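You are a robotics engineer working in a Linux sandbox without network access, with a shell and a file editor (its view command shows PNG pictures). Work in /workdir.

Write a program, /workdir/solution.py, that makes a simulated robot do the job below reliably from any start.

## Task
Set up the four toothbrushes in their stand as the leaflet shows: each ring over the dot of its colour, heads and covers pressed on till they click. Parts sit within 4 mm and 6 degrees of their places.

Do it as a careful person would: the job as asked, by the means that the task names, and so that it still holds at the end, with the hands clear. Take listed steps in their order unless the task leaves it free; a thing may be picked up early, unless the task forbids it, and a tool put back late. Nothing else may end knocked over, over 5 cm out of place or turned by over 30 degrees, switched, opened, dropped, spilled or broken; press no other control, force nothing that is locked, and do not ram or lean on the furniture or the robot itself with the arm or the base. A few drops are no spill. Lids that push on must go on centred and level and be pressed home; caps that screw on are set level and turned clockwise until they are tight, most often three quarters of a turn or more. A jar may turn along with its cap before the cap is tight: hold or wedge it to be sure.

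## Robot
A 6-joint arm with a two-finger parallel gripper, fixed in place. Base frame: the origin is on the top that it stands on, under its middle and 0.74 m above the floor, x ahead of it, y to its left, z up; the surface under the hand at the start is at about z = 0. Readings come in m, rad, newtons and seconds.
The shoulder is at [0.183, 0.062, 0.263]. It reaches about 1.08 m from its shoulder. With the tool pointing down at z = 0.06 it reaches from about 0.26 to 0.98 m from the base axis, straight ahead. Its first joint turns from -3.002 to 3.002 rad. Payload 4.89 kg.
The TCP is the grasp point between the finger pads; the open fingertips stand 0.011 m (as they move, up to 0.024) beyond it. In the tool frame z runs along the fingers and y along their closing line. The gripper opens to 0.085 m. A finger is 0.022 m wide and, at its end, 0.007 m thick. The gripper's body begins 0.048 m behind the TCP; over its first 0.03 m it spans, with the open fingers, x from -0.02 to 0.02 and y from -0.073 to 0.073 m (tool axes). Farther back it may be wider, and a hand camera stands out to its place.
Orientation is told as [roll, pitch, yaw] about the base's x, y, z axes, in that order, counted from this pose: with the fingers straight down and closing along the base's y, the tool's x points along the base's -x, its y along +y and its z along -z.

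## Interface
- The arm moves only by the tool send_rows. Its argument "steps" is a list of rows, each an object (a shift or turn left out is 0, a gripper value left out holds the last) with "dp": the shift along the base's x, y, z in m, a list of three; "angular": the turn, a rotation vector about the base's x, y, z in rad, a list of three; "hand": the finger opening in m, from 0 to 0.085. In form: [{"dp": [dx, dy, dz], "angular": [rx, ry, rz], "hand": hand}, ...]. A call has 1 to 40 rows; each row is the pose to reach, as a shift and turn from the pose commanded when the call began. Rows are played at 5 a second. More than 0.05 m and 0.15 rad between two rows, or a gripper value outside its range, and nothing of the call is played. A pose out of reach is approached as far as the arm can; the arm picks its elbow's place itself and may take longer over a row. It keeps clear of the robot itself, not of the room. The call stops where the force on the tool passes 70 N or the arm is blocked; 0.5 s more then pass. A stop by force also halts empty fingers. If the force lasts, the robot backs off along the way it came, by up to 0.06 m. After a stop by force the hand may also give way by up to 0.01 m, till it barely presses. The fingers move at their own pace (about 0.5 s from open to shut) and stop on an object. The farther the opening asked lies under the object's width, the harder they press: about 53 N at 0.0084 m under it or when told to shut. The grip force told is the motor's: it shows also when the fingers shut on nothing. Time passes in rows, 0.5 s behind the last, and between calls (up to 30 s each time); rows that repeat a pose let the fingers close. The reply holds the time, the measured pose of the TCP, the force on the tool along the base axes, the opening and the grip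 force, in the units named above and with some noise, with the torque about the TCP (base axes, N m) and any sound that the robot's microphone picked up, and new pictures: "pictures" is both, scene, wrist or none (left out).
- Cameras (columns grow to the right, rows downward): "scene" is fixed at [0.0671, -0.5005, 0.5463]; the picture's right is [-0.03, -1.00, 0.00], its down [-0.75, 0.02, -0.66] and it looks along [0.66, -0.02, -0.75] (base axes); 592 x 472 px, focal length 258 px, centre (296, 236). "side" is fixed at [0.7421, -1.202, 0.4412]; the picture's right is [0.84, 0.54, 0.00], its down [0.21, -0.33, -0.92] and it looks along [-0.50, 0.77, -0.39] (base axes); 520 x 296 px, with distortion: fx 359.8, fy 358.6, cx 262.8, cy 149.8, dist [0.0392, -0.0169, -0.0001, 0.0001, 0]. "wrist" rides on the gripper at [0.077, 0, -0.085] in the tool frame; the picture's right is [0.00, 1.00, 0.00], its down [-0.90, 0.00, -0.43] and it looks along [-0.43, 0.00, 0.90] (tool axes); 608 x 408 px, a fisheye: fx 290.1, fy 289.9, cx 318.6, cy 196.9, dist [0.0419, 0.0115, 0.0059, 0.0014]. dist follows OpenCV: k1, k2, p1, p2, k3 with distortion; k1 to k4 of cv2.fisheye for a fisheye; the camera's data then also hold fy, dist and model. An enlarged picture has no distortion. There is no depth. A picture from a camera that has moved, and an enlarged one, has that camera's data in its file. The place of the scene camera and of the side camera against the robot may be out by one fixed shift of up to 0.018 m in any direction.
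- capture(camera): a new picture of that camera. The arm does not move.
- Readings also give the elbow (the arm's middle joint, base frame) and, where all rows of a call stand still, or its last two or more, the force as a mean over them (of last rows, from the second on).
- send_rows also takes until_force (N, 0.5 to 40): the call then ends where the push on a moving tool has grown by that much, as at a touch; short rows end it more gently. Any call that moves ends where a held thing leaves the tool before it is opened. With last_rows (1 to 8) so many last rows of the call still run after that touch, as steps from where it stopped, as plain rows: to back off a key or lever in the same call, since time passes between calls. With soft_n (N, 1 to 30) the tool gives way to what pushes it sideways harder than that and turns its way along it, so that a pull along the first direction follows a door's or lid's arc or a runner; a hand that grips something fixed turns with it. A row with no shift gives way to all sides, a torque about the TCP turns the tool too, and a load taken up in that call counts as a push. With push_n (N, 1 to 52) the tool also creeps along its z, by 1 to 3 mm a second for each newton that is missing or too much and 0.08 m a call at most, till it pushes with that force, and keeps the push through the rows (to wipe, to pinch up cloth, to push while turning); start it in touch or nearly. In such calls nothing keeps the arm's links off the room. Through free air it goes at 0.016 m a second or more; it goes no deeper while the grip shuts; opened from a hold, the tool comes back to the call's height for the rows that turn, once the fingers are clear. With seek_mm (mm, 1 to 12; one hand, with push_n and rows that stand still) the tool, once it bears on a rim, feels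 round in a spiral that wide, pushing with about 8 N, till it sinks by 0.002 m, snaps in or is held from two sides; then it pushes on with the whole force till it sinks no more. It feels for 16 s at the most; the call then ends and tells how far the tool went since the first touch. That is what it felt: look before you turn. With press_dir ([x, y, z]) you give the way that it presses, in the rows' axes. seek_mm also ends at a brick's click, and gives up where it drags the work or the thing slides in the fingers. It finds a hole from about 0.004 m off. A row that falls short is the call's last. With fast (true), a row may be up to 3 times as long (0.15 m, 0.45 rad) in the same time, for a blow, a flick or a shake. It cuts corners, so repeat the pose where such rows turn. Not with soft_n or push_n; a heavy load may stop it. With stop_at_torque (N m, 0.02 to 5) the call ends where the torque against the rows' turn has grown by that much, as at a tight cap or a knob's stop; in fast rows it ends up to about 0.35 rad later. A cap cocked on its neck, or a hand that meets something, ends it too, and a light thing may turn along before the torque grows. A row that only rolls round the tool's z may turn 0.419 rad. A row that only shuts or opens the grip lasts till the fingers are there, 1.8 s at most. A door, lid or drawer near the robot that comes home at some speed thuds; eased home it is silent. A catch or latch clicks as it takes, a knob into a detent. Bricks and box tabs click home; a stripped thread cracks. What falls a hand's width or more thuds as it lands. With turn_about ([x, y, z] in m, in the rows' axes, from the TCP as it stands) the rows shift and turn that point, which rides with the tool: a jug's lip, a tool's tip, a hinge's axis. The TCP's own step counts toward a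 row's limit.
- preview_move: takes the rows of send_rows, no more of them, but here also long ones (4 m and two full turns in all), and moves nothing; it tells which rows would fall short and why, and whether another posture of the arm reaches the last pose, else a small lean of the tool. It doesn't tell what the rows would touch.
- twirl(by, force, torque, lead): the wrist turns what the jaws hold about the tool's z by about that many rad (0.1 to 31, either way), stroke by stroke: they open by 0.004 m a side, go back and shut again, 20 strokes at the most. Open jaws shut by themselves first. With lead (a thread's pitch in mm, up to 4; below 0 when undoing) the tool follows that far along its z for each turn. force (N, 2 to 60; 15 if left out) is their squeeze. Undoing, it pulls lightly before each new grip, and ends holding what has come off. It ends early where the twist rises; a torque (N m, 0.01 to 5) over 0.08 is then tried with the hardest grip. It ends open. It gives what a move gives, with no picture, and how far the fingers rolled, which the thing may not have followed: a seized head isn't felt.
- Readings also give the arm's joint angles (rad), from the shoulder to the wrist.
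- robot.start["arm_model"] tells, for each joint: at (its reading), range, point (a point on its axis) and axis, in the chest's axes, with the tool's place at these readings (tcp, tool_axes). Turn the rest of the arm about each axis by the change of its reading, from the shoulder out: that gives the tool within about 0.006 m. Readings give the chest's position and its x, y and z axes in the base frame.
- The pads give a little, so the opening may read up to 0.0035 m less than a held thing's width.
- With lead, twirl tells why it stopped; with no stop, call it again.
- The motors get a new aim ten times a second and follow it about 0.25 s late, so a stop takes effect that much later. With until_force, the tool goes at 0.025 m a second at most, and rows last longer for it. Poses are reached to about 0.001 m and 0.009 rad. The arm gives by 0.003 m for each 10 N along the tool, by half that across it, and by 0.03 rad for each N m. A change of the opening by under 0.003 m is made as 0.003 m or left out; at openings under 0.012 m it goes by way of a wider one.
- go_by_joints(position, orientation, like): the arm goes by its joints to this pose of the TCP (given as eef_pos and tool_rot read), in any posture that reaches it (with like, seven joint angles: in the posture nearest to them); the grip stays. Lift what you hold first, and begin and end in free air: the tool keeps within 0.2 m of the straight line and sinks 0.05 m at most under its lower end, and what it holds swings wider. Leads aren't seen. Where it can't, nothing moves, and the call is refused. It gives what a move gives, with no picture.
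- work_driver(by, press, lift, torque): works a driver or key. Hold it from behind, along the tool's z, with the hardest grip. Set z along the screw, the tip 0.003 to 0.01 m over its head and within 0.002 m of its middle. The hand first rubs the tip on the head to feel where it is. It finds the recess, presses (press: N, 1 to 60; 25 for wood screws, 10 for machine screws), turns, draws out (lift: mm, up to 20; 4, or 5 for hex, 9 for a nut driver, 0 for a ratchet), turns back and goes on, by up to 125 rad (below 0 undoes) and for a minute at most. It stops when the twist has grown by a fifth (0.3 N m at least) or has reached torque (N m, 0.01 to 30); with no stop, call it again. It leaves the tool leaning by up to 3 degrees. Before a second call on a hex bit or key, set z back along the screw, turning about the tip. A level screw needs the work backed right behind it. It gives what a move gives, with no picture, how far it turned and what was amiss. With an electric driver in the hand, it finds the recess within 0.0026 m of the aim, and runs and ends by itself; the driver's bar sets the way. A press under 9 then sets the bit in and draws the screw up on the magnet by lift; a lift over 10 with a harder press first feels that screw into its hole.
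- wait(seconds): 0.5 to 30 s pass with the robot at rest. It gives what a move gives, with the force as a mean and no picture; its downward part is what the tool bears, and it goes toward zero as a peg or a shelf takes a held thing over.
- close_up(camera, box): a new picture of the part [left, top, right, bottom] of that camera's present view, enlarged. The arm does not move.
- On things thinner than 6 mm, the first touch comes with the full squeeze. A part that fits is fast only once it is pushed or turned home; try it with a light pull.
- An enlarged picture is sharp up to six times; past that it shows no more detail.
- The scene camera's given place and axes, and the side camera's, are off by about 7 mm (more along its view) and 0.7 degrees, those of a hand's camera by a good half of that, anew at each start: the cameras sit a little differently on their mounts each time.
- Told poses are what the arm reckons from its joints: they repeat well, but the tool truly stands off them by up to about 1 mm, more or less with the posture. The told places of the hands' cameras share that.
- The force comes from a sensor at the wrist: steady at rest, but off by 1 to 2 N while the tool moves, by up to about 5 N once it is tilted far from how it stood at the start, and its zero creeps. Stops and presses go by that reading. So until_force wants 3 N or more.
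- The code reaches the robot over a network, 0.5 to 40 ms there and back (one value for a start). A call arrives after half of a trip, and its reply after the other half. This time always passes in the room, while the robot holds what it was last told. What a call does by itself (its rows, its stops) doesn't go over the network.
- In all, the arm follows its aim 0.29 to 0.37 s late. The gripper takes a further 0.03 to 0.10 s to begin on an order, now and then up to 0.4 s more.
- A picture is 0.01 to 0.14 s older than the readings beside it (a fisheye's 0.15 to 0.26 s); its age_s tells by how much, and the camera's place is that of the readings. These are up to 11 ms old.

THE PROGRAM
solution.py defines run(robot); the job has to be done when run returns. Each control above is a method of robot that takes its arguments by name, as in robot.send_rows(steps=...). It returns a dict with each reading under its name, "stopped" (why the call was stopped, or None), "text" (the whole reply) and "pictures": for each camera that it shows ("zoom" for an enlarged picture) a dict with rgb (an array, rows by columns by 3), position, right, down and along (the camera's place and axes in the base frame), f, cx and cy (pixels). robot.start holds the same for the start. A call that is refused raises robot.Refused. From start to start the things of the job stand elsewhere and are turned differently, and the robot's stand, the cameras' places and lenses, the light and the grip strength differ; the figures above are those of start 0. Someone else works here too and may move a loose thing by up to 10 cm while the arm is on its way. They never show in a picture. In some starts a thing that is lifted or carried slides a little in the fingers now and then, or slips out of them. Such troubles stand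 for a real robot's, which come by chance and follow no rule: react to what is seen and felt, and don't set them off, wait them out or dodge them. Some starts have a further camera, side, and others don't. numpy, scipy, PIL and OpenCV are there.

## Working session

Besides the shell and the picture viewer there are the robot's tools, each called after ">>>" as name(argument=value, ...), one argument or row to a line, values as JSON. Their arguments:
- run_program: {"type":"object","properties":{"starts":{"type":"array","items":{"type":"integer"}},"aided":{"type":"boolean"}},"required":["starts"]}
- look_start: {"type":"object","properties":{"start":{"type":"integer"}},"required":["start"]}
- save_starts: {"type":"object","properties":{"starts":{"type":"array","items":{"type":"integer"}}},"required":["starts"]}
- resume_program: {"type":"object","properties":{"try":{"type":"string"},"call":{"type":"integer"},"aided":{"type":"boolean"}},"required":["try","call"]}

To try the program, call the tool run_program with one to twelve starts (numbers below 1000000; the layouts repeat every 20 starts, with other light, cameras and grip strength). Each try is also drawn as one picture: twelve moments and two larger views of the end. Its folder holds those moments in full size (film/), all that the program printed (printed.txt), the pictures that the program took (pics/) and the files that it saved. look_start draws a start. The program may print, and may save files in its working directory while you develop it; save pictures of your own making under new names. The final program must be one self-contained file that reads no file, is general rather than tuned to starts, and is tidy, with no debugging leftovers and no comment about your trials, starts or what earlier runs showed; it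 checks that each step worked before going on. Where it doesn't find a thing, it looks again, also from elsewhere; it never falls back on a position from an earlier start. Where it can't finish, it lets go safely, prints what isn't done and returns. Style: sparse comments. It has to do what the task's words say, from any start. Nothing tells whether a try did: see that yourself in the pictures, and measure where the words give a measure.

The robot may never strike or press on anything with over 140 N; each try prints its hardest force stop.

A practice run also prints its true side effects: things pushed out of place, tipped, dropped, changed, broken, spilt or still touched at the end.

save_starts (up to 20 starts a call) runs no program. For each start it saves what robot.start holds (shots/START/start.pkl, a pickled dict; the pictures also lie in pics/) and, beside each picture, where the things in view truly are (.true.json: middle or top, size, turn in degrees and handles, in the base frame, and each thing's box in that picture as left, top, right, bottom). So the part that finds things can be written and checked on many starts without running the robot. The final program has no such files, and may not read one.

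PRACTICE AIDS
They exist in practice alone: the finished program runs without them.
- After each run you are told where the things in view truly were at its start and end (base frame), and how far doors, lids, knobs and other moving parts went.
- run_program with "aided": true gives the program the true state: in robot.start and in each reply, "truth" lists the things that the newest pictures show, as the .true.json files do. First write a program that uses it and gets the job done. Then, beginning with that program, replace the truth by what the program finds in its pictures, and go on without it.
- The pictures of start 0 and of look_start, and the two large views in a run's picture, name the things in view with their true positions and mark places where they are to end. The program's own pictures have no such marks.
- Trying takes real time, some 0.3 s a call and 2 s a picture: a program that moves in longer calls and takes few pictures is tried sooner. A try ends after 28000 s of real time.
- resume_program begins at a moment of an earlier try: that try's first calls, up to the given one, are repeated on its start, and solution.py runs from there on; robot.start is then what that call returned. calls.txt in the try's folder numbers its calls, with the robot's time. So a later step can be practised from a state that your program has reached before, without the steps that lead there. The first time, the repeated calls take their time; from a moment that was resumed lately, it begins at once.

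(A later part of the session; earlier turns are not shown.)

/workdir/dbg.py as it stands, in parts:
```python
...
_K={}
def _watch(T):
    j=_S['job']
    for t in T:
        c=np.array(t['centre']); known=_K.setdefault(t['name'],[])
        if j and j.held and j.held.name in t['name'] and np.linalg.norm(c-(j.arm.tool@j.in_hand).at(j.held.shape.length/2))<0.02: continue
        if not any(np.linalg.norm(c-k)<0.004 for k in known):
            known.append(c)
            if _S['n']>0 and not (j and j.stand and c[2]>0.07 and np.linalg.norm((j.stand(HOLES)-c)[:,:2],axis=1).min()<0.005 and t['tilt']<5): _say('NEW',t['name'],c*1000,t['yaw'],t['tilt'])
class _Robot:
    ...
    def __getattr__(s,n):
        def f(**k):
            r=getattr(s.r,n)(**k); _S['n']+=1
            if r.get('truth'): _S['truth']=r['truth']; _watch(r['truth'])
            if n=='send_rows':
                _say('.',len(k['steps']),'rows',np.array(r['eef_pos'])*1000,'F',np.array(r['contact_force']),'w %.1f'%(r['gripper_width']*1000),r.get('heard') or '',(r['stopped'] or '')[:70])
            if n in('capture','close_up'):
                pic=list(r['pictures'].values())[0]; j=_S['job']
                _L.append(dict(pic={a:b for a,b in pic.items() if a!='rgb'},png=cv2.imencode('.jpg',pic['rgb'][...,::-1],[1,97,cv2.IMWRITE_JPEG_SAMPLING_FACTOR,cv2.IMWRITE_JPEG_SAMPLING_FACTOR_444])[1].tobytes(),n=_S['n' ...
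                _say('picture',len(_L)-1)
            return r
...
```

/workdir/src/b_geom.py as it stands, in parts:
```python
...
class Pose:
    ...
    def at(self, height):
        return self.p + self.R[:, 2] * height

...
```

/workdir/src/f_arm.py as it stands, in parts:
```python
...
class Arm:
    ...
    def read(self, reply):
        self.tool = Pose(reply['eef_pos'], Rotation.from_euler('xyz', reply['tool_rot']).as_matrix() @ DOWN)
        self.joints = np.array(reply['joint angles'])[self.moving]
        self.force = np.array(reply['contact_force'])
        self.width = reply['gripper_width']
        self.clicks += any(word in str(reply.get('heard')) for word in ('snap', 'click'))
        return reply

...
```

>>> run_program(
  starts=[6,8,9,10,11,12,13,14],
  aided=true,
)

```text
start 6: the program ran to its end; ended at 535 s after 339 calls; force stops 0; side effects: none; picture: runs/022_start6/film.png
truly, at the start (base frame, m): toothbrush stand middle [0.323, -0.565, 0.018], turned 133.0 degrees; toothbrush handle middle [0.297, -0.93, 0.078], turned 90.0 degrees; blue marker ring middle [0.355, -0.801, 0.008], turned 137.0 degrees; toothbrush handle middle [0.297, -0.87, 0.078], turned 90.0 degrees; pink marker ring middle [0.373, -0.93, 0.008], turned 90.0 degrees; toothbrush handle middle [0.297, -0.81, 0.078], turned 90.0 degrees; green marker ring middle [0.373, -0.75, 0.008], turned 90.0 degrees; toothbrush handle middle [0.297, -0.75, 0.078], turned 90.0 degrees; orange marker ring middle [0.451, -0.833, 0.004], turned -3.0 degrees; sonic brush head middle [0.374, -0.35, 0.037], turned 90.0 degrees; travel cover middle [0.297, -0.35, 0.047], turned 90.0 degrees; sonic brush head middle [0.374, -0.29, 0.037], turned 90.0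 degrees; travel cover middle [0.297, -0.29, 0.047], turned 90.0 degrees; sonic brush head middle [0.374, -0.23, 0.037], turned 90.0 degrees; travel cover middle [0.297, -0.23, 0.047], turned 90.0 degrees; sonic brush head middle [0.374, -0.17, 0.037], turned 90.0 degrees
truly, at the end (base frame, m): toothbrush stand middle [0.323, -0.565, 0.018], turned 133.0 degrees; toothbrush handle middle [0.26, -0.499, 0.082], turned 133.0 degrees; blue marker ring middle [0.384, -0.63, 0.13], turned 151.0 degrees; toothbrush handle middle [0.302, -0.543, 0.082], turned 133.0 degrees; pink marker ring middle [0.344, -0.587, 0.13], turned -137.0 degrees; toothbrush handle middle [0.343, -0.587, 0.082], turned 133.0 degrees; green marker ring middle [0.303, -0.544, 0.13], turned 115.0 degrees; toothbrush handle middle [0.383, -0.631, 0.082], turned 133.0 degrees; orange marker ring middle [0.261, -0.499, 0.13], turned 60.0 degrees; sonic brush head middle [0.384, -0.63, 0.168], turned 133.0 degrees; travel cover middle [0.383, -0.631, 0.163], turned 122.0 degrees; sonic brush head middle [0.344, -0.586, 0.168], turned 133.0 degrees; travel cover middle [0.343, -0.587, 0.163], turned 43.0 degrees; sonic brush head middle [0.303, -0.543, 0.168], turned 133.0 degrees; travel cover middle [0.302, -0.543, 0.163], turned 132.0 degrees; sonic brush head middle [0.261, -0.498, 0.168], turned 133.0 degrees
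real 683 s, cpu 34 s, pictures 80

start 8: the program ran to its end; ended at 545 s after 463 calls; force stops 0; side effects: none; picture: runs/022_start8/film.png
truly, at the start (base frame, m): toothbrush stand middle [0.394, -0.481, 0.018], turned 126.0 degrees; toothbrush handle middle [0.297, -0.88, 0.078], turned 90.0 degrees; blue marker ring middle [0.373, -0.76, 0.008], turned 90.0 degrees; toothbrush handle middle [0.297, -0.82, 0.078], turned 90.0 degrees; pink marker ring middle [0.373, -0.88, 0.008], turned 90.0 degrees; toothbrush handle middle [0.297, -0.76, 0.078], turned 90.0 degrees; green marker ring middle [0.373, -0.7, 0.008], turned 90.0 degrees; toothbrush handle middle [0.297, -0.7, 0.078], turned 90.0 degrees; orange marker ring middle [0.457, -0.798, 0.004], turned 159.0 degrees; sonic brush head middle [0.374, -0.3, 0.037], turned 90.0 degrees; travel cover middle [0.297, -0.3, 0.047], turned 90.0 degrees; sonic brush head middle [0.374, -0.24, 0.037], turned 90.0 degrees; travel cover middle [0.297, -0.24, 0.047], turned 90.0 degrees; sonic brush head middle [0.374, -0.18, 0.037], turned 90.0 degrees; travel cover middle [0.297, -0.18, 0.047], turned 90.0 degrees; sonic brush head middle [0.374, -0.12, 0.037], turned 90.0 degrees
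truly, at the end (base frame, m): toothbrush stand middle [0.394, -0.481, 0.018], turned 126.0 degrees; toothbrush handle middle [0.342, -0.408, 0.082], turned 126.0 degrees; blue marker ring middle [0.447, -0.555, 0.13], turned 33.0 degrees; toothbrush handle middle [0.377, -0.458, 0.082], turned 125.0 degrees; pink marker ring middle [0.411, -0.506, 0.13], turned 135.0 degrees; toothbrush handle middle [0.411, -0.506, 0.082], turned 125.0 degrees; green marker ring middle [0.377, -0.458, 0.13], turned 85.0 degrees; toothbrush handle middle [0.446, -0.555, 0.082], turned 125.0 degrees; orange marker ring middle [0.342, -0.408, 0.13], turned -118.0 degrees; sonic brush head middle [0.447, -0.554, 0.168], turned 125.0 degrees; travel cover middle [0.446, -0.555, 0.163], turned 115.0 degrees; sonic brush head middle [0.412, -0.506, 0.168], turned 126.0 degrees; travel cover middle [0.411, -0.506, 0.163], turned 125.0 degrees; sonic brush head middle [0.378, -0.457, 0.168], turned 125.0 degrees; travel cover middle [0.377, -0.458, 0.163], turned 35.0 degrees; sonic brush head middle [0.342, -0.407, 0.168], turned 126.0 degrees
real 697 s, cpu 36 s, pictures 85

start 9: the program ran to its end; ended at 599 s after 419 calls; force stops 0; side effects: none; picture: runs/022_start9/film.png
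truly, at the start (base frame, m): toothbrush stand middle [0.398, -0.478, 0.018], turned -123.0 degrees; toothbrush handle middle [0.297, -0.88, 0.078], turned 90.0 degrees; blue marker ring middle [0.451, -0.74, 0.004], turned -39.0 degrees; toothbrush handle middle [0.297, -0.82, 0.078], turned 90.0 degrees; pink marker ring middle [0.373, -0.88, 0.008], turned 90.0 degrees; toothbrush handle middle [0.297, -0.76, 0.078], turned 90.0 degrees; green marker ring middle [0.373, -0.7, 0.008], turned 90.0 degrees; toothbrush handle middle [0.297, -0.7, 0.078], turned 90.0 degrees; orange marker ring middle [0.457, -0.785, 0.004], turned -166.0 degrees; sonic brush head middle [0.374, -0.3, 0.037], turned 90.0 degrees; travel cover middle [0.297, -0.3, 0.047], turned 90.0 degrees; sonic brush head middle [0.374, -0.24, 0.037], turned 90.0 degrees; travel cover middle [0.297, -0.24, 0.047], turned 90.0 degrees; sonic brush head middle [0.374, -0.18, 0.037], turned 90.0 degrees; travel cover middle [0.297, -0.18, 0.047], turned 90.0 degrees; sonic brush head middle [0.374, -0.12, 0.037], turned 90.0 degrees
truly, at the end (base frame, m): toothbrush stand middle [0.398, -0.478, 0.018], turned -123.0 degrees; toothbrush handle middle [0.348, -0.554, 0.082], turned -123.0 degrees; blue marker ring middle [0.448, -0.403, 0.13], turned 119.0 degrees; toothbrush handle middle [0.382, -0.503, 0.082], turned -123.0 degrees; pink marker ring middle [0.414, -0.454, 0.13], turned -13.0 degrees; toothbrush handle middle [0.414, -0.454, 0.082], turned -123.0 degrees; green marker ring middle [0.382, -0.503, 0.13], turned -172.0 degrees; toothbrush handle middle [0.448, -0.403, 0.082], turned -123.0 degrees; orange marker ring middle [0.349, -0.554, 0.13], turned -46.0 degrees; sonic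 brush head middle [0.447, -0.403, 0.168], turned -123.0 degrees; travel cover middle [0.448, -0.403, 0.163], turned 156.0 degrees; sonic brush head middle [0.413, -0.453, 0.168], turned -124.0 degrees; travel cover middle [0.414, -0.454, 0.163], turned 146.0 degrees; sonic brush head middle [0.381, -0.502, 0.168], turned -123.0 degrees; travel cover middle [0.382, -0.503, 0.163], turned -124.0 degrees; sonic brush head middle [0.348, -0.553, 0.168], turned -123.0 degrees
real 733 s, cpu 36 s, pictures 84

start 10: the program ran to its end; ended at 618 s after 561 calls; force stops 0; side effects: none; picture: runs/022_start10/film.png
truly, at the start (base frame, m): toothbrush stand middle [0.324, -0.51, 0.018], turned 97.0 degrees; toothbrush handle middle [0.297, -0.88, 0.078], turned 90.0 degrees; blue marker ring middle [0.396, -0.755, 0.008], turned 163.0 degrees; toothbrush handle middle [0.297, -0.82, 0.078], turned 90.0 degrees; pink marker ring middle [0.373, -0.88, 0.008], turned 90.0 degrees; toothbrush handle middle [0.297, -0.76, 0.078], turned 90.0 degrees; green marker ring middle [0.373, -0.7, 0.008], turned 90.0 degrees; toothbrush handle middle [0.297, -0.7, 0.078], turned 90.0 degrees; orange marker ring middle [0.373, -0.82, 0.008], turned 90.0 degrees; sonic brush head middle [0.374, -0.3, 0.037], turned 90.0 degrees; travel cover middle [0.297, -0.3, 0.047], turned 90.0 degrees; sonic brush head middle [0.374, -0.24, 0.037], turned 90.0 degrees; travel cover middle [0.297, -0.24, 0.047], turned 90.0 degrees; sonic brush head middle [0.374, -0.18, 0.037], turned 90.0 degrees; travel cover middle [0.297, -0.18, 0.047], turned 90.0 degrees; sonic brush head middle [0.374, -0.12, 0.037], turned 90.0 degrees
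truly, at the end (base frame, m): toothbrush stand middle [0.324, -0.51, 0.018], turned 97.0 degrees; toothbrush handle middle [0.313, -0.42, 0.082], turned 97.0 degrees; blue marker ring middle [0.336, -0.6, 0.13], turned -140.0 degrees; toothbrush handle middle [0.319, -0.48, 0.082], turned 97.0 degrees; pink marker ring middle [0.328, -0.539, 0.13], turned 97.0 degrees; toothbrush handle middle [0.328, -0.54, 0.082], turned 97.0 degrees; green marker ring middle [0.32, -0.48, 0.13], turned 90.0 degrees; toothbrush handle middle [0.336, -0.6, 0.082], turned 97.0 degrees; orange marker ring middle [0.313, -0.42, 0.13], turned 48.0 degrees; sonic brush head middle [0.336, -0.6, 0.168], turned 97.0 degrees; travel cover middle [0.336, -0.6, 0.163], turned 87.0 degrees; sonic brush head middle [0.328, -0.539, 0.168], turned 97.0 degrees; travel cover middle [0.328, -0.54, 0.163], turned 96.0 degrees; sonic brush head middle [0.32, -0.48, 0.168], turned 97.0 degrees; travel cover middle [0.319, -0.48, 0.163], turned 97.0 degrees; sonic brush head middle [0.314, -0.42, 0.168], turned 98.0 degrees
real 751 s, cpu 43 s, pictures 98

start 11: the program ran to its end; ended at 731 s after 474 calls; force stops 0; side effects: none; picture: runs/022_start11/film.png
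truly, at the start (base frame, m): toothbrush stand middle [0.329, -0.568, 0.018], turned 7.0 degrees; toothbrush handle middle [0.281, -0.871, 0.078], turned 83.0 degrees; blue marker ring middle [0.393, -0.78, 0.008], turned -85.0 degrees; toothbrush handle middle [0.289, -0.811, 0.078], turned 83.0 degrees; pink marker ring middle [0.356, -0.88, 0.008], turned 83.0 degrees; toothbrush handle middle [0.297, -0.752, 0.078], turned 83.0 degrees; green marker ring middle [0.38, -0.702, 0.008], turned 83.0 degrees; toothbrush handle middle [0.304, -0.692, 0.078], turned 83.0 degrees; orange marker ring middle [0.387, -0.818, 0.008], turned -2.0 degrees; sonic brush head middle [0.374, -0.3, 0.037], turned 90.0 degrees; travel cover middle [0.297, -0.3, 0.047], turned 90.0 degrees; sonic brush head middle [0.374, -0.24, 0.037], turned 90.0 degrees; travel cover middle [0.297, -0.24, 0.047], turned 90.0 degrees; sonic brush head middle [0.374, -0.18, 0.037], turned 90.0 degrees; travel cover middle [0.297, -0.18, 0.047], turned 90.0 degrees; sonic brush head middle [0.374, -0.12, 0.037], turned 90.0 degrees
truly, at the end (base frame, m): toothbrush stand middle [0.329, -0.568, 0.018], turned 7.0 degrees; toothbrush handle middle [0.418, -0.557, 0.082], turned 7.0 degrees; blue marker ring middle [0.24, -0.577, 0.13], turned -139.0 degrees; toothbrush handle middle [0.359, -0.564, 0.082], turned 7.0 degrees; pink marker ring middle [0.298, -0.572, 0.13], turned 89.0 degrees; toothbrush handle middle [0.298, -0.571, 0.082], turned 5.0 degrees; green marker ring middle [0.358, -0.564, 0.13], turned 29.0 degrees; toothbrush handle middle [0.24, -0.578, 0.082], turned 6.0 degrees; orange marker ring middle [0.418, -0.557, 0.13], turned -25.0 degrees; sonic brush head middle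 [0.24, -0.578, 0.168], turned 6.0 degrees; travel cover middle [0.24, -0.578, 0.163], turned -3.0 degrees; sonic brush head middle [0.298, -0.572, 0.168], turned 6.0 degrees; travel cover middle [0.298, -0.571, 0.163], turned 6.0 degrees; sonic brush head middle [0.359, -0.565, 0.168], turned 7.0 degrees; travel cover middle [0.359, -0.564, 0.163], turned -83.0 degrees; sonic brush head middle [0.418, -0.558, 0.168], turned 7.0 degrees
The orange brush: its cover and what follows are not done: there is no way to take hold of it.
real 891 s, cpu 84 s, pictures 98

start 12: the program ran to its end; ended at 538 s after 353 calls; force stops 0; side effects: none; picture: runs/022_start12/film.png
truly, at the start (base frame, m): toothbrush stand middle [0.302, -0.565, 0.018], turned 177.0 degrees; toothbrush handle middle [0.247, -0.88, 0.078], turned 90.0 degrees; blue marker ring middle [0.373, -0.705, 0.004], turned 138.0 degrees; toothbrush handle middle [0.247, -0.82, 0.078], turned 90.0 degrees; pink marker ring middle [0.323, -0.88, 0.008], turned 90.0 degrees; toothbrush handle middle [0.247, -0.76, 0.078], turned 90.0 degrees; green marker ring middle [0.323, -0.7, 0.008], turned 90.0 degrees; toothbrush handle middle [0.247, -0.7, 0.078], turned 90.0 degrees; orange marker ring middle [0.407, -0.748, 0.004], turned 169.0 degrees; sonic brush head middle [0.334, -0.308, 0.037], turned 94.0 degrees; travel cover middle [0.257, -0.314, 0.047], turned 94.0 degrees; sonic brush head middle [0.329, -0.248, 0.037], turned 94.0 degrees; travel cover middle [0.253, -0.254, 0.047], turned 94.0 degrees; sonic brush head middle [0.325, -0.188, 0.037], turned 94.0 degrees; travel cover middle [0.249, -0.194, 0.047], turned 94.0 degrees; sonic brush head middle [0.321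, -0.129, 0.037], turned 94.0 degrees
truly, at the end (base frame, m): toothbrush stand middle [0.302, -0.565, 0.018], turned 177.0 degrees; toothbrush handle middle [0.212, -0.561, 0.082], turned 177.0 degrees; blue marker ring middle [0.391, -0.568, 0.13], turned -174.0 degrees; toothbrush handle middle [0.272, -0.563, 0.082], turned 178.0 degrees; pink marker ring middle [0.332, -0.567, 0.13], turned -103.0 degrees; toothbrush handle middle [0.332, -0.567, 0.082], turned 177.0 degrees; green marker ring middle [0.272, -0.563, 0.13], turned -143.0 degrees; toothbrush handle middle [0.391, -0.569, 0.082], turned 177.0 degrees; orange marker ring middle [0.212, -0.562, 0.13], turned -93.0 degrees; sonic brush head middle [0.391, -0.568, 0.168], turned 178.0 degrees; travel cover middle [0.391, -0.569, 0.163], turned 97.0 degrees; sonic brush head middle [0.332, -0.567, 0.168], turned 177.0 degrees; travel cover middle [0.332, -0.567, 0.163], turned 87.0 degrees; sonic brush head middle [0.272, -0.562, 0.168], turned 177.0 degrees; travel cover middle [0.272, -0.563, 0.163], turned 87.0 degrees; sonic brush head middle [0.212, -0.561, 0.168], turned 177.0 degrees
real 698 s, cpu 34 s, pictures 80

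start 13: the program ran to its end; ended at 522 s after 343 calls; force stops 0; side effects: none; picture: runs/022_start13/film.png
truly, at the start (base frame, m): toothbrush stand middle [0.353, -0.544, 0.018], turned 61.0 degrees; toothbrush handle middle [0.247, -0.93, 0.078], turned 90.0 degrees; blue marker ring middle [0.301, -0.837, 0.008], turned 124.0 degrees; toothbrush handle middle [0.247, -0.87, 0.078], turned 90.0 degrees; pink marker ring middle [0.323, -0.93, 0.008], turned 90.0 degrees; toothbrush handle middle [0.247, -0.81, 0.078], turned 90.0 degrees; green marker ring middle [0.323, -0.75, 0.008], turned 90.0 degrees; toothbrush handle middle [0.247, -0.75, 0.078], turned 90.0 degrees; orange marker ring middle [0.404, -0.768, 0.004], turned -126.0 degrees; sonic brush head middle [0.335, -0.355, 0.037], turned 95.0 degrees; travel cover middle [0.259, -0.362, 0.047], turned 95.0 degrees; sonic brush head middle [0.33, -0.295, 0.037], turned 95.0 degrees; travel cover middle [0.253, -0.302, 0.047], turned 95.0 degrees; sonic brush head middle [0.324, -0.235, 0.037], turned 95.0 degrees; travel cover middle [0.248, -0.242, 0.047], turned 95.0 degrees; sonic brush head middle [0.319, -0.176, 0.037], turned 95.0 degrees
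truly, at the end (base frame, m): toothbrush stand middle [0.353, -0.544, 0.018], turned 61.0 degrees; toothbrush handle middle [0.396, -0.466, 0.082], turned 62.0 degrees; blue marker ring middle [0.309, -0.624, 0.13], turned 156.0 degrees; toothbrush handle middle [0.367, -0.518, 0.082], turned 62.0 degrees; pink marker ring middle [0.339, -0.57, 0.13], turned 111.0 degrees; toothbrush handle middle [0.339, -0.57, 0.082], turned 61.0 degrees; green marker ring middle [0.367, -0.518, 0.13], turned -1.0 degrees; toothbrush handle middle [0.309, -0.624, 0.082], turned 61.0 degrees; orange marker ring middle [0.396, -0.466, 0.13], turned -134.0 degrees; sonic brush head middle [0.31, -0.624, 0.168], turned 61.0 degrees; travel cover middle [0.309, -0.624, 0.163], turned 51.0 degrees; sonic brush head middle [0.339, -0.571, 0.168], turned 61.0 degrees; travel cover middle [0.339, -0.57, 0.163], turned 61.0 degrees; sonic brush head middle [0.368, -0.518, 0.168], turned 61.0 degrees; travel cover middle [0.367, -0.518, 0.163], turned 61.0 degrees; sonic brush head middle [0.396, -0.466, 0.168], turned 61.0 degrees
real 664 s, cpu 34 s, pictures 81

start 14: the program ran to its end; ended at 553 s after 353 calls; force stops 0; side effects: none; picture: runs/022_start14/film.png
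truly, at the start (base frame, m): toothbrush stand middle [0.398, -0.538, 0.018], turned 124.0 degrees; toothbrush handle middle [0.297, -0.93, 0.078], turned 90.0 degrees; blue marker ring middle [0.456, -0.835, 0.004], turned -123.0 degrees; toothbrush handle middle [0.297, -0.87, 0.078], turned 90.0 degrees; pink marker ring middle [0.373, -0.93, 0.008], turned 90.0 degrees; toothbrush handle middle [0.297, -0.81, 0.078], turned 90.0 degrees; green marker ring middle [0.373, -0.75, 0.008], turned 90.0 degrees; toothbrush handle middle [0.297, -0.75, 0.078], turned 90.0 degrees; orange marker ring middle [0.389, -0.792, 0.008], turned 148.0 degrees; sonic brush head middle [0.374, -0.35, 0.037], turned 90.0 degrees; travel cover middle [0.297, -0.35, 0.047], turned 90.0 degrees; sonic brush head middle [0.374, -0.29, 0.037], turned 90.0 degrees; travel cover middle [0.297, -0.29, 0.047], turned 90.0 degrees; sonic brush head middle [0.374, -0.23, 0.037], turned 90.0 degrees; travel cover middle [0.297, -0.23, 0.047], turned 90.0 degrees; sonic brush head middle [0.374, -0.17, 0.037], turned 90.0 degrees
truly, at the end (base frame, m): toothbrush stand middle [0.398, -0.538, 0.018], turned 124.0 degrees; toothbrush handle middle [0.347, -0.463, 0.082], turned 128.0 degrees; blue marker ring middle [0.448, -0.613, 0.13], turned -69.0 degrees; toothbrush handle middle [0.381, -0.514, 0.082], turned 124.0 degrees; pink marker ring middle [0.415, -0.563, 0.13], turned 123.0 degrees; toothbrush handle middle [0.415, -0.563, 0.082], turned 124.0 degrees; green marker ring middle [0.381, -0.514, 0.13], turned 100.0 degrees; toothbrush handle middle [0.448, -0.613, 0.082], turned 124.0 degrees; orange marker ring middle [0.347, -0.463, 0.13], turned -116.0 degrees; sonic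 brush head middle [0.449, -0.613, 0.168], turned 124.0 degrees; travel cover middle [0.448, -0.613, 0.163], turned 44.0 degrees; sonic brush head middle [0.415, -0.563, 0.168], turned 124.0 degrees; travel cover middle [0.415, -0.563, 0.163], turned 125.0 degrees; sonic brush head middle [0.382, -0.513, 0.168], turned 124.0 degrees; travel cover middle [0.381, -0.514, 0.163], turned 34.0 degrees; sonic brush head middle [0.348, -0.463, 0.168], turned 127.0 degrees
real 707 s, cpu 36 s, pictures 84
```

```bash
cd /workdir; cat > summ.py <<'E'
import sys,re,glob
for d in sorted(glob.glob('/workdir/runs/%s_start*'%sys.argv[1]),key=lambda d:int(d.split('start')[-1])):
    L=open(d+'/trace.txt').read().split('\n'); print('==',d.split('/')[-1]); cur=''; out=[]; last=''; stack=[]; per={}
    for l in L:
        t=l[4:].strip() if len(l)>4 else ''; n=l[:4].strip()
        if t.startswith('> install'): cur=t[10:]
        if t.startswith('> '):
            stack=[t.split()[1]]
            if stack[0] in('enter','fit_on','carry','search_for','stand_up','park','twist','review','drag'): per.setdefault(cur,{}).setdefault(stack[0],0); per[cur][stack[0]]+=1
        if t.startswith('!') and t!=last: out.append('%s [%s] %s'%(n,cur,t[2:70]))
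        if t.startswith('NEW') and len(sys.argv)>2: out.append('%s [%s] %s'%(n,cur,t))
        if 'Traceback' in l or 'Error' in l: out.append(l[:150])
        m=re.match(r'= (0\.\d+)$',t)
        if m and stack==['see_held'] and float(m[1])>0.003: out.append('%s [%s] slid %s'%(n,cur,m[1]))
        if t=='= None' and stack==['see_held']: out.append('%s [%s] unseen'%(n,cur))
        last=t
    for k,v in per.items():
        odd={a:b for a,b in v.items() if b>1 or a not in('enter','fit_on','carry','twist')}
        if odd: out.append('   %s: %s'%(k,' '.join('%s×%d'%i for i in odd.items())))
    print('\n'.join(out[:14]+out[14:][-6:]))
E
python3 summ.py 022 new
```

```text
== 022_start6
30 [handle 0] NEW toothbrush handle [ 297. -750.  153.] 90.0 0
45 [handle 1] NEW toothbrush handle [ 297. -809.  153.] 90.0 1
63 [handle 2] NEW toothbrush handle [ 297. -871.  153.] 90.0 1
79 [handle 3] NEW toothbrush handle [ 297. -930.  153.] 90.0 0
97 [ring 0] NEW blue marker ring [ 355. -801.   49.] 137.0 1
113 [ring 1] NEW pink marker ring [ 373. -930.   49.] 90.0 0
129 [ring 2] NEW green marker ring [ 373. -749.   49.] 90.0 0
145 [ring 3] NEW orange marker ring [ 450. -833.   44.] -3.0 0
161 [head 0] NEW sonic brush head [ 374. -350.  109.] 90.0 0
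184 [head 1] NEW sonic brush head [ 374. -290.  108.] 90.0 0
207 [head 2] NEW sonic brush head [ 374. -230.  108.] 90.0 0
233 [head 3] NEW sonic brush head [ 374. -170.  108.] 90.0 0
256 [cover 0] NEW travel cover [ 297. -350.   95.] 90.0 0
281 [cover 1] NEW travel cover [ 297. -290.   96.] 90.0 0
301 [cover 2] NEW travel cover [ 297. -230.   95.] 90.0 0
== 022_start8
30 [handle 0] NEW toothbrush handle [ 297. -700.  153.] 90.0 1
46 [handle 1] NEW toothbrush handle [ 297. -759.  152.] 90.0 0
61 [handle 2] NEW toothbrush handle [ 297. -819.  152.] 90.0 0
63 [handle 2] slid 0.0054
80 [handle 3] NEW toothbrush handle [ 297. -879.  153.] 90.0 0
96 [ring 0] NEW blue marker ring [ 373. -760.   49.] 90.0 0
113 [ring 1] NEW pink marker ring [ 373. -880.   48.] 90.0 0
129 [ring 2] NEW green marker ring [ 373. -699.   48.] 90.0 0
146 [ring 3] NEW orange marker ring [ 457. -797.   44.] 159.0 0
164 [head 0] NEW sonic brush head [ 374. -300.  109.] 90.0 0
188 [head 1] NEW sonic brush head [ 374. -240.  108.] 90.0 0
212 [head 2] NEW sonic brush head [ 374. -180.  109.] 90.0 0
234 [head 3] NEW sonic brush head [ 373. -119.  108.] 90.0 0
259 [cover 0] NEW travel cover [ 297. -300.   96.] 90.0 1
282 [cover 1] NEW travel cover [ 297. -239.   95.] 90.0 0
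304 [cover 2] NEW travel cover [ 297. -180.   95.] 90.0 0
375 [cover 3] Trouble('the fingers met something on the way down')
   cover 3: fit_on×2 review×1
== 022_start9
30 [handle 0] NEW toothbrush handle [ 297. -700.  153.] 90.0 0
46 [handle 1] NEW toothbrush handle [ 297. -761.  152.] 91.0 0
62 [handle 2] NEW toothbrush handle [ 297. -820.  152.] 90.0 0
75 [handle 3] Trouble('the arm could not get there')
90 [handle 3] NEW toothbrush handle [ 297. -880.  152.] 90.0 0
105 [ring 0] NEW blue marker ring [ 450. -740.   45.] -39.0 1
124 [ring 1] NEW pink marker ring [ 373. -880.   48.] 90.0 0
125 [ring 1] NEW pink marker ring [ 394. -528.  179.] -112.0 0
144 [ring 2] NEW green marker ring [ 373. -700.   49.] 90.0 0
162 [ring 3] NEW orange marker ring [ 456. -784.   45.] -166.0 1
180 [head 0] NEW sonic brush head [ 374. -301.  108.] 90.0 0
202 [head 1] NEW sonic brush head [ 374. -240.  108.] 90.0 0
225 [head 2] NEW sonic brush head [ 374. -181.  108.] 90.0 0
248 [head 3] NEW sonic brush head [ 373. -120.  108.] 90.0 0
271 [cover 0] NEW travel cover [ 297. -298.   95.] 90.0 0
294 [cover 1] NEW travel cover [ 297. -240.   95.] 90.0 0
318 [cover 2] NEW travel cover [ 298. -181.   95.] 89.0 0
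   handle 3: fit_on×2 review×1
== 022_start10
30 [handle 0] NEW toothbrush handle [ 297. -700.  153.] 90.0 0
48 [handle 1] NEW toothbrush handle [ 297. -760.  153.] 90.0 1
63 [handle 2] NEW toothbrush handle [ 297. -820.  152.] 90.0 0
78 [handle 3] NEW toothbrush handle [ 297. -880.  153.] 90.0 0
94 [ring 0] NEW blue marker ring [ 396. -755.   48.] 163.0 0
106 [ring 1] NEW orange marker ring [ 309. -793.    8.] 91.0 0
111 [ring 1] NEW pink marker ring [ 373. -880.   49.] 89.0 0
128 [ring 2] NEW green marker ring [ 373. -700.   49.] 90.0 1
143 [ring 3] Trouble('it is not where it was')
167 [ring 3] NEW orange marker ring [ 310. -794.   49.] 91.0 1
184 [head 0] NEW sonic brush head [ 374. -300.  109.] 90.0 0
206 [head 1] NEW sonic brush head [ 374. -239.  108.] 90.0 0
230 [head 2] NEW sonic brush head [ 374. -180.  108.] 90.0 1
255 [head 3] NEW sonic brush head [ 373. -119.  108.] 90.0 0
303 [cover 1] NEW travel cover [ 297. -240.   95.] 89.0 0
326 [cover 2] NEW travel cover [ 298. -180.   95.] 90.0 0
406 [cover 3] Trouble('the fingers met something on the way down')
474 [cover 3] Trouble('the fingers met something on the way down')
   ring 3: fit_on×2 review×1 search_for×1
   cover 3: fit_on×3 review×2
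== 022_start11
30 [handle 0] NEW toothbrush handle [ 305. -692.  153.] 83.0 0
31 [handle 0] NEW toothbrush handle [ 269. -630.  144.] -124.0 1
47 [handle 1] NEW toothbrush handle [ 297. -751.  152.] 83.0 0
48 [handle 1] NEW toothbrush handle [ 298. -630.  143.] -122.0 0
67 [handle 2] NEW toothbrush handle [ 289. -811.  153.] 87.0 0
68 [handle 2] NEW toothbrush handle [ 331. -618.  141.] -119.0 0
70 [handle 2] slid 0.0035
90 [handle 3] NEW toothbrush handle [ 281. -870.  153.] 83.0 0
91 [handle 3] NEW toothbrush handle [ 366. -609.  230.] -122.0 0
110 [ring 0] NEW blue marker ring [ 393. -780.   49.] -86.0 0
125 [ring 1] NEW pink marker ring [ 357. -880.   48.] 82.0 0
141 [ring 2] NEW green marker ring [ 380. -701.   48.] 82.0 0
156 [ring 3] NEW orange marker ring [ 387. -818.   49.] -2.0 0
174 [head 0] NEW sonic brush head [ 373. -300.  108.] 90.0 0
429 [cover 3] Dropped('it slipped out of the fingers')
449 [cover 3] Trouble('there is no way to take hold of it')
456 [cover 3] Trouble('there is no way to take hold of it')
462 [cover 3] Trouble('there is no way to take hold of it')
468 [cover 3] Trouble('there is no way to take hold of it')
   cover 3: fit_on×5 review×5 search_for×1 stand_up×4
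== 022_start12
30 [handle 0] NEW toothbrush handle [ 247. -700.  153.] 90.0 0
45 [handle 1] NEW toothbrush handle [ 247. -759.  152.] 90.0 0
61 [handle 2] NEW toothbrush handle [ 247. -820.  152.] 90.0 0
76 [handle 3] NEW toothbrush handle [ 247. -880.  153.] 90.0 0
91 [ring 0] NEW blue marker ring [ 373. -705.   44.] 138.0 0
107 [ring 1] NEW pink marker ring [ 323. -879.   48.] 90.0 0
124 [ring 2] NEW green marker ring [ 323. -700.   48.] 90.0 0
140 [ring 3] NEW orange marker ring [ 407. -748.   44.] 169.0 0
158 [head 0] NEW sonic brush head [ 334. -308.  108.] 94.0 1
184 [head 1] NEW sonic brush head [ 329. -248.  108.] 94.0 0
210 [head 2] NEW sonic brush head [ 325. -188.  108.] 94.0 0
236 [head 3] NEW sonic brush head [ 320. -128.  108.] 94.0 0
262 [cover 0] NEW travel cover [ 257. -313.   96.] 94.0 0
286 [cover 1] NEW travel cover [ 252. -253.   95.] 94.0 0
310 [cover 2] NEW travel cover [ 249. -194.   95.] 94.0 0
== 022_start13
30 [handle 0] NEW toothbrush handle [ 247. -750.  153.] 90.0 0
45 [handle 1] NEW toothbrush handle [ 247. -810.  153.] 90.0 0
62 [handle 2] NEW toothbrush handle [ 247. -870.  152.] 90.0 0
77 [handle 3] NEW toothbrush handle [ 247. -930.  153.] 90.0 0
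92 [ring 0] NEW blue marker ring [ 301. -837.   49.] 124.0 1
108 [ring 1] NEW pink marker ring [ 323. -930.   49.] 90.0 0
124 [ring 2] NEW green marker ring [ 323. -750.   49.] 90.0 0
125 [ring 2] NEW green marker ring [ 352. -589.  179.] -112.0 1
142 [ring 3] NEW orange marker ring [ 404. -768.   44.] -126.0 0
160 [head 0] NEW sonic brush head [ 335. -355.  108.] 95.0 0
182 [head 1] NEW sonic brush head [ 329. -294.  108.] 95.0 0
205 [head 2] NEW sonic brush head [ 324. -235.  108.] 95.0 1
232 [head 3] NEW sonic brush head [ 318. -174.  108.] 97.0 0
256 [cover 0] NEW travel cover [ 259. -361.   96.] 95.0 0
277 [cover 1] NEW travel cover [ 253. -300.   95.] 95.0 0
301 [cover 2] NEW travel cover [ 247. -241.   95.] 95.0 0
== 022_start14
30 [handle 0] NEW toothbrush handle [ 297. -750.  153.] 90.0 0
46 [handle 1] NEW toothbrush handle [ 297. -810.  153.] 90.0 0
61 [handle 2] NEW toothbrush handle [ 296. -869.  152.] 90.0 0
76 [handle 3] NEW toothbrush handle [ 297. -930.  152.] 90.0 1
91 [ring 0] NEW blue marker ring [ 456. -834.   45.] -122.0 0
108 [ring 1] NEW pink marker ring [ 372. -930.   48.] 90.0 1
124 [ring 2] NEW green marker ring [ 373. -749.   48.] 90.0 0
140 [ring 3] NEW orange marker ring [ 389. -791.   48.] 147.0 0
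158 [head 0] NEW sonic brush head [ 374. -349.  108.] 90.0 0
182 [head 1] NEW sonic brush head [ 373. -289.  108.] 90.0 0
207 [head 2] NEW sonic brush head [ 373. -229.  108.] 90.0 0
233 [head 3] NEW sonic brush head [ 373. -168.  108.] 90.0 0
235 [head 3] slid 0.0130
259 [cover 0] NEW travel cover [ 297. -349.   95.] 90.0 0
280 [cover 1] NEW travel cover [ 297. -288.   96.] 90.0 0
302 [cover 2] NEW travel cover [ 296. -229.   95.] 91.0 1
   cover 3: fit_on×2
```

```bash
cd /workdir; cat > tr.sh <<'E'
#!/bin/sh
# tr.sh RUN START from to
awk -v a=$3 -v b=$4 '$1+0>=a && $1+0<=b' /workdir/runs/$1_start$2/trace.txt | sed -e 's/  */ /g' -e 's/stopped in row \([0-9]*\): the force.*/STOP \1/' | grep -v -e '^ *[0-9]* picture' | cut -c1-${5:-130}
E
chmod +x tr.sh; sed -i 's/^def _watch(T):/def _watch(T,at=None):/; s/    j=_S\[.job.\]\n    for t in T/XX/' dbg.py
python3 - <<'E'
s=open('/workdir/dbg.py').read()
s=s.replace("if j and j.held and j.held.name in t['name'] and np.linalg.norm(c-(j.arm.tool@j.in_hand).at(j.held.shape.length/2))<0.02: continue","if j and j.held and j.held.name in t['name'] and at is not None and np.linalg.norm(c-at)<np.linalg.norm(j.in_hand.at(j.held.shape.length/2))+0.01: continue")
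s=s.replace("_watch(r['truth'])","_watch(r['truth'],np.array(r.get('eef_pos') or (_S['job'].arm.tool.p if _S['job'] else [0,0,0])))")
open('/workdir/dbg.py','w').write(s)
E
./tr.sh 022 8 318 334; echo ...; ./tr.sh 022 8 372 378; echo; ./tr.sh 022 9 71 77
```

```text
318 . 3 rows [ 376.7 -458.4 196.2] F [-0.4 -0.5 0.6] w 40.3 
319 . 4 rows [ 376.6 -458.4 244.3] F [-0.3 -0.1 0.1] w 40.3 
319 > check_handle 2
319 > locate handle
320 fit handle [ 377.3 -457.8 7. ] yaw 35.9 tilt 0.0 share 0.68 | err [ 0.2 0.3 -1.5] yaw 0.9 (tilt 0)
320 = True
320 > confirm cover
320 > locate cover
321 fit cover [ 377.3 -457.8 119.6] yaw -54.2 tilt 0.0 share 0.54 | err [ 0.3 0.2 -0.4] yaw 0.8 (tilt 0)
321 = True
321 > install cover 3
321 > fit_on cover 3
321 > pick cover
321 > plan_grip cover
...
372 . 23 rows [ 299.7 -123.9 128.9] F [ 0.1 -0.4 0.3] w 40.3 
372 > confirm cover
372 > locate cover
373 fit cover [ 296.7 -119.5 4.4] yaw 0.2 tilt 0.1 share 0.56 | err [ -80.4 338.5 -115.6] yaw 55.2 (tilt 0)
373 = True
373 > grasp cover
374 . 1 rows [ 298.6 -122.3 128.7] F [-0.4 -0.3 0.3] w 40.3 
375 . 11 rows [ 298.6 -122. 91.9] F [-0.4 -0.5 0.5] w 40.3 
375 ! Trouble('the fingers met something on the way down')
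375 ! Trouble('the fingers met something on the way down')
375 ! Trouble('the fingers met something on the way down')
375 > let_go the fingers met something on the way down
376 . 4 rows [ 297.7 -121.2 237.5] F [-0.2 -0.3 0.1] w 40.3 
376 > review
377 . 16 rows [ 435.7 -482.3 253.9] F [-0.2 -0.2 0.8] w 85.1 
378 > fit_slab <<run_path>.Shape object at 0x7f3136fb1d30> 
378 fit stand [ 394. -481.3 -1. ] yaw 35.7 tilt 0.0 share 0.85 | err [ 0. -0.3 -1. ] yaw -0.3 (tilt 0)
378 fit stand [ 394. -481.3 -1. ] yaw 35.7 tilt 0.0 share 0.85 | err [ 0. -0.3 -1. ] yaw -0.3 (tilt 0)
378 = [ 394. -481.3 -1. ] yaw 35.7 tilt 0.0

 71 . 3 rows [ 381.3 -503.1 118.2] F [-0.4 -1. 0.5] w 37.2 
 72 . 5 rows [ 381.3 -502.7 193.3] F [ 0.3 -1.4 -0.4] w 37.5 
 72 > confirm handle
 72 > locate handle
 73 fit handle [ 382. -502.9 7.9] yaw 147.4 tilt 0.0 share 0.77 | err [ 0. -0.8 -0.6] yaw 0.4 (tilt 0)
 73 = True
 73 > install handle 3
 73 > fit_on handle 3
 73 > pick handle
 73 > plan_grip handle
 73 = grip [ -2. 0. 111.7] [180. 12. 0.]
 74 . 28 rows [ 296.5 -880.1 190.7] F [-0.2 0.3 0.7] w 37.2 
 74 > confirm handle
 74 > locate handle
 75 fit handle [ 297. -881. 4.4] yaw 0.9 tilt 0.2 share 0.75 | err [-0. -0.7 -0.1] yaw 0.9 (tilt 0)
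 75 = True
 75 > grasp handle
 75 ! Trouble('the arm could not get there')
 75 ! Trouble('the arm could not get there')
 75 ! Trouble('the arm could not get there')
 75 > let_go the arm could not get there
 76 . 2 rows [ 296.3 -879.7 240.2] F [-0.6 -0.4 0.1] w 37.2 
 76 > review
 77 . 25 rows [ 425.7 -503.7 253.6] F [ 0.1 -1.7 -1.7] w 84.8 
```

```bash
cd /workdir; grep -h "= grip" runs/022_start8/trace.txt | tail -4;  grep -h "= grip" runs/022_start10/trace.txt | tail -5; ./tr.sh 022 8 383 450 | grep -v "fit \|> locate\|= True" | head -14; echo; ./tr.sh 022 10 400 406 | grep rows;  ./tr.sh 022 10 470 474| grep rows; ./tr.sh 022 10 520 545| grep rows | head -5; grep -h "= grip" runs/022_start{9,11,12,13,14,6}/trace.txt | awk 'NR%16==0 || NR%16==1'
```

```text
276       = grip [ 0.  0. 76.] [-135.    0.    0.]
298       = grip [ 0.  0. 76.] [-135.    0.    0.]
371       = grip [ 1.5 -2.6 76. ] [-60.   0.   0.]
438       = grip [ 2.  -0.  77.8] [180. -12.   0.]
297       = grip [ 0.  0. 76.] [-135.    0.    0.]
320       = grip [ 0.  0. 76.] [-135.    0.    0.]
402       = grip [ 6. -0. 76.] [180.   0.   0.]
469       = grip [ 6. -0. 76.] [180.   0.   0.]
538       = grip [ 6. -0. 76.] [180.   0.   0.]
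438 = grip [ 2. -0. 77.8] [180. -12. 0.]
439 . 23 rows [ 407.9 -204.8 175.2] F [ 0. -0.7 0.4] w 40.3 
440 . 9 rows [ 298.1 -119.2 130.3] F [-0.3 -0.1 0.6] w 40.3 
440 > confirm cover
441 > grasp cover
442 . 1 rows [ 299.4 -120.1 130.2] F [-0.5 -0.2 0.7] w 40.3 
443 . 11 rows [ 299.6 -119.3 81.9] F [-0.3 -0.7 0.6] w 40.3 
444 . 3 rows [ 299.7 -119.2 82.1] F [-0.4 -0.4 0.7] w 26.0 
444 > put cover 3
445 . 5 rows [ 299.7 -119.3 130.2] F [-0.6 -0.6 0.1] w 26.0 
445 > carry cover 3
445 > best_turn cover
445 = 0.5236
446 . 17 rows [ 342.5 -406.5 305.7] F [ 0. -0.5 -0.3] w 26.0 

403 . 15 rows [ 304.1 -118.8 128.9] F [0.3 0.3 0.5] w 40.5 
405 . 1 rows [ 304.9 -119.7 128. ] F [-0.2 0.5 -0.1] w 40.5 
406 . 11 rows [ 302.6 -120.7 86.3] F [ 0.3 -0.2 0.2] w 40.5 
470 . 22 rows [ 410.2 -202.5 173.8] F [ 0.1 0.1 -0.1] w 40.5 
471 . 9 rows [ 304. -119.5 128.2] F [-0.2 0.2 0.2] w 40.5 
473 . 1 rows [ 304.5 -120.6 128.2] F [ 0. -0.3 0. ] w 40.5 
474 . 11 rows [ 303.4 -119.6 84.7] F [ 0.2 -0.4 0.3] w 40.5 
539 . 22 rows [ 409.6 -202.4 174.1] F [ 0.6 0.1 -0.1] w 40.5 
540 . 9 rows [ 303.2 -119.6 128.4] F [0.3 0. 0.2] w 40.5 
542 . 1 rows [ 303.6 -120.7 128.5] F [ 0.8 -0.3 0.2] w 40.5 
543 . 11 rows [ 303.4 -119.7 80.5] F [ 0.3 -0.3 0.1] w 40.5 
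544 . 3 rows [ 303.4 -119.6 80.6] F [ 0.1 -1. -0.5] w 26.0 
 23       = grip [  0.   0. 110.] [180.   0.   0.]
312       = grip [ 0.  0. 76.] [-135.    0.    0.]
394       = grip [ 1.9  0.5 77.8] [-165.  -12.    0.]
321       = grip [ 0.  0. 76.] [-135.    0.    0.]
421       = grip [ 1.   1.7 77.8] [-120.  -12.    0.]
304       = grip [ 0.  0. 76.] [-135.    0.    0.]
330       = grip [ 1.9 -0.5 77.8] [165. -12.   0.]
271       = grip [ 0.  0. 76.] [-135.    0.    0.]
295       = grip [ 0.  0. 76.] [-135.    0.    0.]
274       = grip [ 0.  0. 76.] [-135.    0.    0.]
296       = grip [ 0.  0. 76.] [-135.    0.    0.]
250       = grip [ 0.  0. 76.] [-135.    0.    0.]
275       = grip [ 0.  0. 76.] [-135.    0.    0.]
```

```bash
cd /workdir; ./tr.sh 022 11 420 449 150 | grep -v "> locate\|= True\|fit_slab"; echo; ./tr.sh 022 14 318 353 | grep -v "> locate\|= True\|rows"
```

```text
421 = grip [ 1. 1.7 77.8] [-120. -12. 0.]
422 . 22 rows [ 324.3 -304.7 178.3] F [ 0.1 -0.4 0.7] w 40.3 
423 . 9 rows [ 299.2 -117.7 130.4] F [-0.2 0.2 0.4] w 40.3 
423 > confirm cover
424 fit cover [ 297. -119.9 4.4] yaw -0.5 tilt 0.1 share 0.61 | err [ -62.1 444.1 -115.6] yaw 172.5 (tilt 0)
424 > grasp cover
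425 . 1 rows [ 298.4 -118.6 130.2] F [ 0. 0.4 -0.7] w 40.3 
426 . 11 rows [ 297.6 -118.2 81.7] F [-0.1 0.1 0.1] w 40.3 
427 . 3 rows [ 297.6 -118.1 81.9] F [-0.4 1.4 4.7] w 25.2 
427 > put cover 3
428 . 5 rows [ 297.4 -118.3 129.8] F [ 0.1 0. -1.1] w 25.2 
428 > carry cover 3
428 > best_turn cover
428 = -0.3491
429 . 20 rows [ 415.5 -539.9 307.1] F [ 0.4 0.2 -1. ] w 16.3 thud, thud stopped in row 17: the held thing left the tool; the commanded pose is
429 ! Dropped('it slipped out of the fingers')
429 ! Dropped('it slipped out of the fingers')
429 ! Dropped('it slipped out of the fingers')
429 > let_go it slipped out of the fingers
430 . 3 rows [ 415.5 -540. 306.7] F [ 0.7 0.1 -1.2] w 40.3 
430 > review
431 . 23 rows [ 383.2 -560.1 268.9] F [ 0.6 0. -0.1] w 85.1 
432 . 12 rows [ 370.6 -568. 254.9] F [ 1.2 0.2 -1. ] w 85.1 
433 fit stand [ 328.5 -568.2 0.1] yaw -83.5 tilt 0.0 share 0.89 | err [-0.5 -0.2 0.1] yaw -0.5 (tilt 0)
433 fit stand [ 328.5 -568.2 0.1] yaw -83.5 tilt 0.0 share 0.89 | err [-0.5 -0.2 0.1] yaw -0.5 (tilt 0)
433 = [ 328.5 -568.2 0.1] yaw -83.5 tilt 0.0
434 . 9 rows [ 371.8 -787.5 229.4] F [ 0.5 0.5 -0.9] w 85.1 
435 fit tray [ 330.1 -786.5 -0. ] yaw -7.7 tilt 0.0 share 0.56 
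435 fit tray [ 330.1 -786.5 -0. ] yaw -7.7 tilt 0.0 share 0.56 
435 fit tray [ 316.4 -888. -0. ] yaw -7.6 tilt 0.0 share 0.27 
435 = [ 330.1 -786.5 -0. ] yaw -7.7 tilt 0.0
436 . 18 rows [ 376.1 -210. 230.7] F [ 0.6 -0.6 -1. ] w 85.1 
437 fit tray [ 334.9 -210.5 -0. ] yaw 0.0 tilt 0.0 share 0.58 
437 fit tray [ 334.9 -210.5 -0. ] yaw 0.0 tilt 0.0 share 0.58 
437 fit tray [ 334.7 -308.6 -0. ] yaw -0.2 tilt 0.0 share 0.23 
437 = [ 334.9 -210.5 -0. ] yaw 0.0 tilt 0.0
437 > fit_on cover 3
437 > search_for cover 3
437 > examine cover 3
438 . 12 rows [ 410.2 -562.2 289.2] F [-0.6 -0.1 0.2] w 85.1 
439 fit cover [ 417.8 -557.4 117.3] yaw -83.5 tilt 0.0 share 0.09 | err [58.8 6.6 -2.7] yaw 89.5 (tilt 0)
439 = False
439 = False
440 . 10 rows [ 455.9 -608.8 218.4] F [ 0.4 0.1 -0.7] w 85.1 
442 . 7 rows [ 455. -469.3 218.7] F [ 0.4 -0.4 -0.9] w 85.1 
443 > candidates cover ['', ''] [ 413.9 -539.2 0. ] False
443 fit cover [ 502.5 -478.8 -0. ] yaw -0.0 tilt 0.0 share 0.11 | err [ 143.5 85.2 -120. ] yaw 173.0 (tilt 0)
443 fit cover [ 389.8 -626.6 -0. ] yaw 0.0 tilt 0.0 share 0.10 | err [ 30.8 -62.6 -120. ] yaw 173.0 (tilt 0)
443 fit cover [ 393.4 -604.2 -0. ] yaw 0.0 tilt 0.0 share 0.07 | err [ 34.4 -40.2 -120. ] yaw 173.0 (tilt 0)
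443 fit cover [ 401.1 -625.3 -0. ] yaw -0.0 tilt 0.0 share 0.09 | err [ 42.1 -61.3 -120. ] yaw 173.0 (tilt 0)
443 fit cover [ 478.4 -475.5 -0. ] yaw 0.0 tilt 0.0 share 0.10 | err [ 119.4 88.5 -120. ] yaw 173.0 (tilt 0)
443 = []
443 > candidates cover ['', ''] [ 413.9 -539.2 0. ] True
443 fit cover [ 496.2 -489.1 13. ] yaw 76.3 tilt 90.0 share 0.27 | err [ 147.3 116.7 -150. ] yaw -110.7 (tilt 0)
443 fit cover [ 571.9 -487.5 13. ] yaw -8.5 tilt 90.0 share 0.20 | err [ 170.4 82.9 -150. ] yaw 164.5 (tilt 0)
443 fit cover [ 395.7 -599.3 49. ] yaw -79.8 tilt 90.0 share 0.15 | err [ 29.4 7.1 -114. ] yaw 93.2 (tilt 0)
443 fit cover [ 360.7 -670.5 17.4] yaw 171.0 tilt 90.0 share 0.14 | err [ 20.2 -92.8 -145.6] yaw -105.0 (tilt 0)
443 fit cover [ 393.4 -600.1 49. ] yaw 95.3 tilt 90.0 share 0.14 | err [ 30.3 6.8 -114. ] yaw -91.7 (tilt 0)
443 = ['[ 496.2 -489.1 13. ] yaw 76.3 tilt 90.0', '[ 571.9 -487.5 13. ] yaw -8.5 tilt 90.0']
443 > examine cover
444 . 23 rows [ 499.9 -463.5 175.3] F [ 0. -0.1 -0.2] w 85.1 
445 . 13 rows [ 519.6 -461.1 157.5] F [ 0.1 -0.4 -0.2] w 85.1 
447 . 20 rows [ 500.5 -456.7 156.9] F [ 0.3 -0.4 0.3] w 85.1 
448 . 15 rows [ 488.8 -453.4 156.3] F [-0.4 -0.8 0.7] w 85.1 
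449 fit cover [ 497.8 -489.2 12.5] yaw -102.9 tilt 90.0 share 0.39 | err [ 148.3 116.7 -150.5] yaw 70.1 (tilt 0)
449 fit cover [ 516.5 -407.1 12.2] yaw -103.3 tilt 89.5 share 0.52 | err [ 147.9 115. -150.5] yaw 69.7 (tilt 0)
449 fit cover [ 516.4 -407.1 12.2] yaw -103.2 tilt 89.5 share 0.52 | err [ 147.9 115. -150.5] yaw 69.8 (tilt 0)
449 > stand_up cover
449 > plan_rescue cover
449 ! Trouble('there is no way to take hold of it')
449 ! Trouble('there is no way to take hold of it')
449 ! Trouble('there is no way to take hold of it')
449 > let_go there is no way to take hold of it

318 fit cover [ 381. -513.9 121. ] yaw -55.9 tilt 0.1 share 0.64 | err [0. 0.2 1. ] yaw 0.1 (tilt 0)
318 > install cover 3
318 > fit_on cover 3
318 > pick cover
318 > plan_grip cover
319 = grip [ 0. 0. 76.] [180. 0. 0.]
320 > confirm cover
321 fit cover [ 296. -169.1 4.4] yaw -0.3 tilt 0.1 share 0.73 | err [ -85. 345. -115.6] yaw 55.7 (tilt 0)
321 > grasp cover
324 > put cover 3
325 > carry cover 3
325 > best_turn cover
325 = -0.6981
327 > see_held 
327 fit cover [ 345.8 -464.1 229.8] yaw -6.1 tilt 0.3 share 0.57 | err [-34.9 49.8 109.8] yaw 49.9 (tilt 0)
327 = 0.0009
327 > see_target cover 3 
327 fit head [ 346.7 -463.6 135. ] yaw 30.2 tilt 0.0 share 0.61 | err [-1.3 -0.6 -0.2] yaw -3.8 (tilt 0)
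327 = [-0.1 0.4 0. ]
327 = [ 346.7 -463.6 120. ] yaw -6.0 tilt 0.0
327 > enter cover
333 > press cover
339 > release
341 > check_handle 3
342 fit handle [ 346.2 -463.2 8. ] yaw 33.8 tilt 0.1 share 0.71 | err [-0.8 -0.1 -0.5] yaw -0.2 (tilt 0)
342 > confirm cover
343 fit cover [ 346.6 -463.1 121. ] yaw -6.1 tilt 0.1 share 0.68 | err [-34.4 51. 1. ] yaw 49.9 (tilt 0)
343 > fit_on cover 3
343 > pick cover
343 > plan_grip cover
343 = grip [ 0. 0. 76.] [180. 0. 0.]
344 > confirm cover
345 fit cover [ 346.7 -463.2 120.5] yaw -6.1 tilt 0.1 share 0.69 | err [-34.3 50.9 0.5] yaw 49.9 (tilt 0)
345 > grasp cover
348 > twist 0.0607
349 > release
351 > check_handle 3
352 fit handle [ 346.8 -463.4 8. ] yaw 32.9 tilt 0.1 share 0.71 | err [-0.2 -0.3 -0.5] yaw -5.1 (tilt 0)
352 > confirm cover
353 fit cover [ 347.2 -463.2 121.1] yaw -2.5 tilt 0.1 share 0.71 | err [-33.8 50.9 1.1] yaw 53.5 (tilt 0)
```

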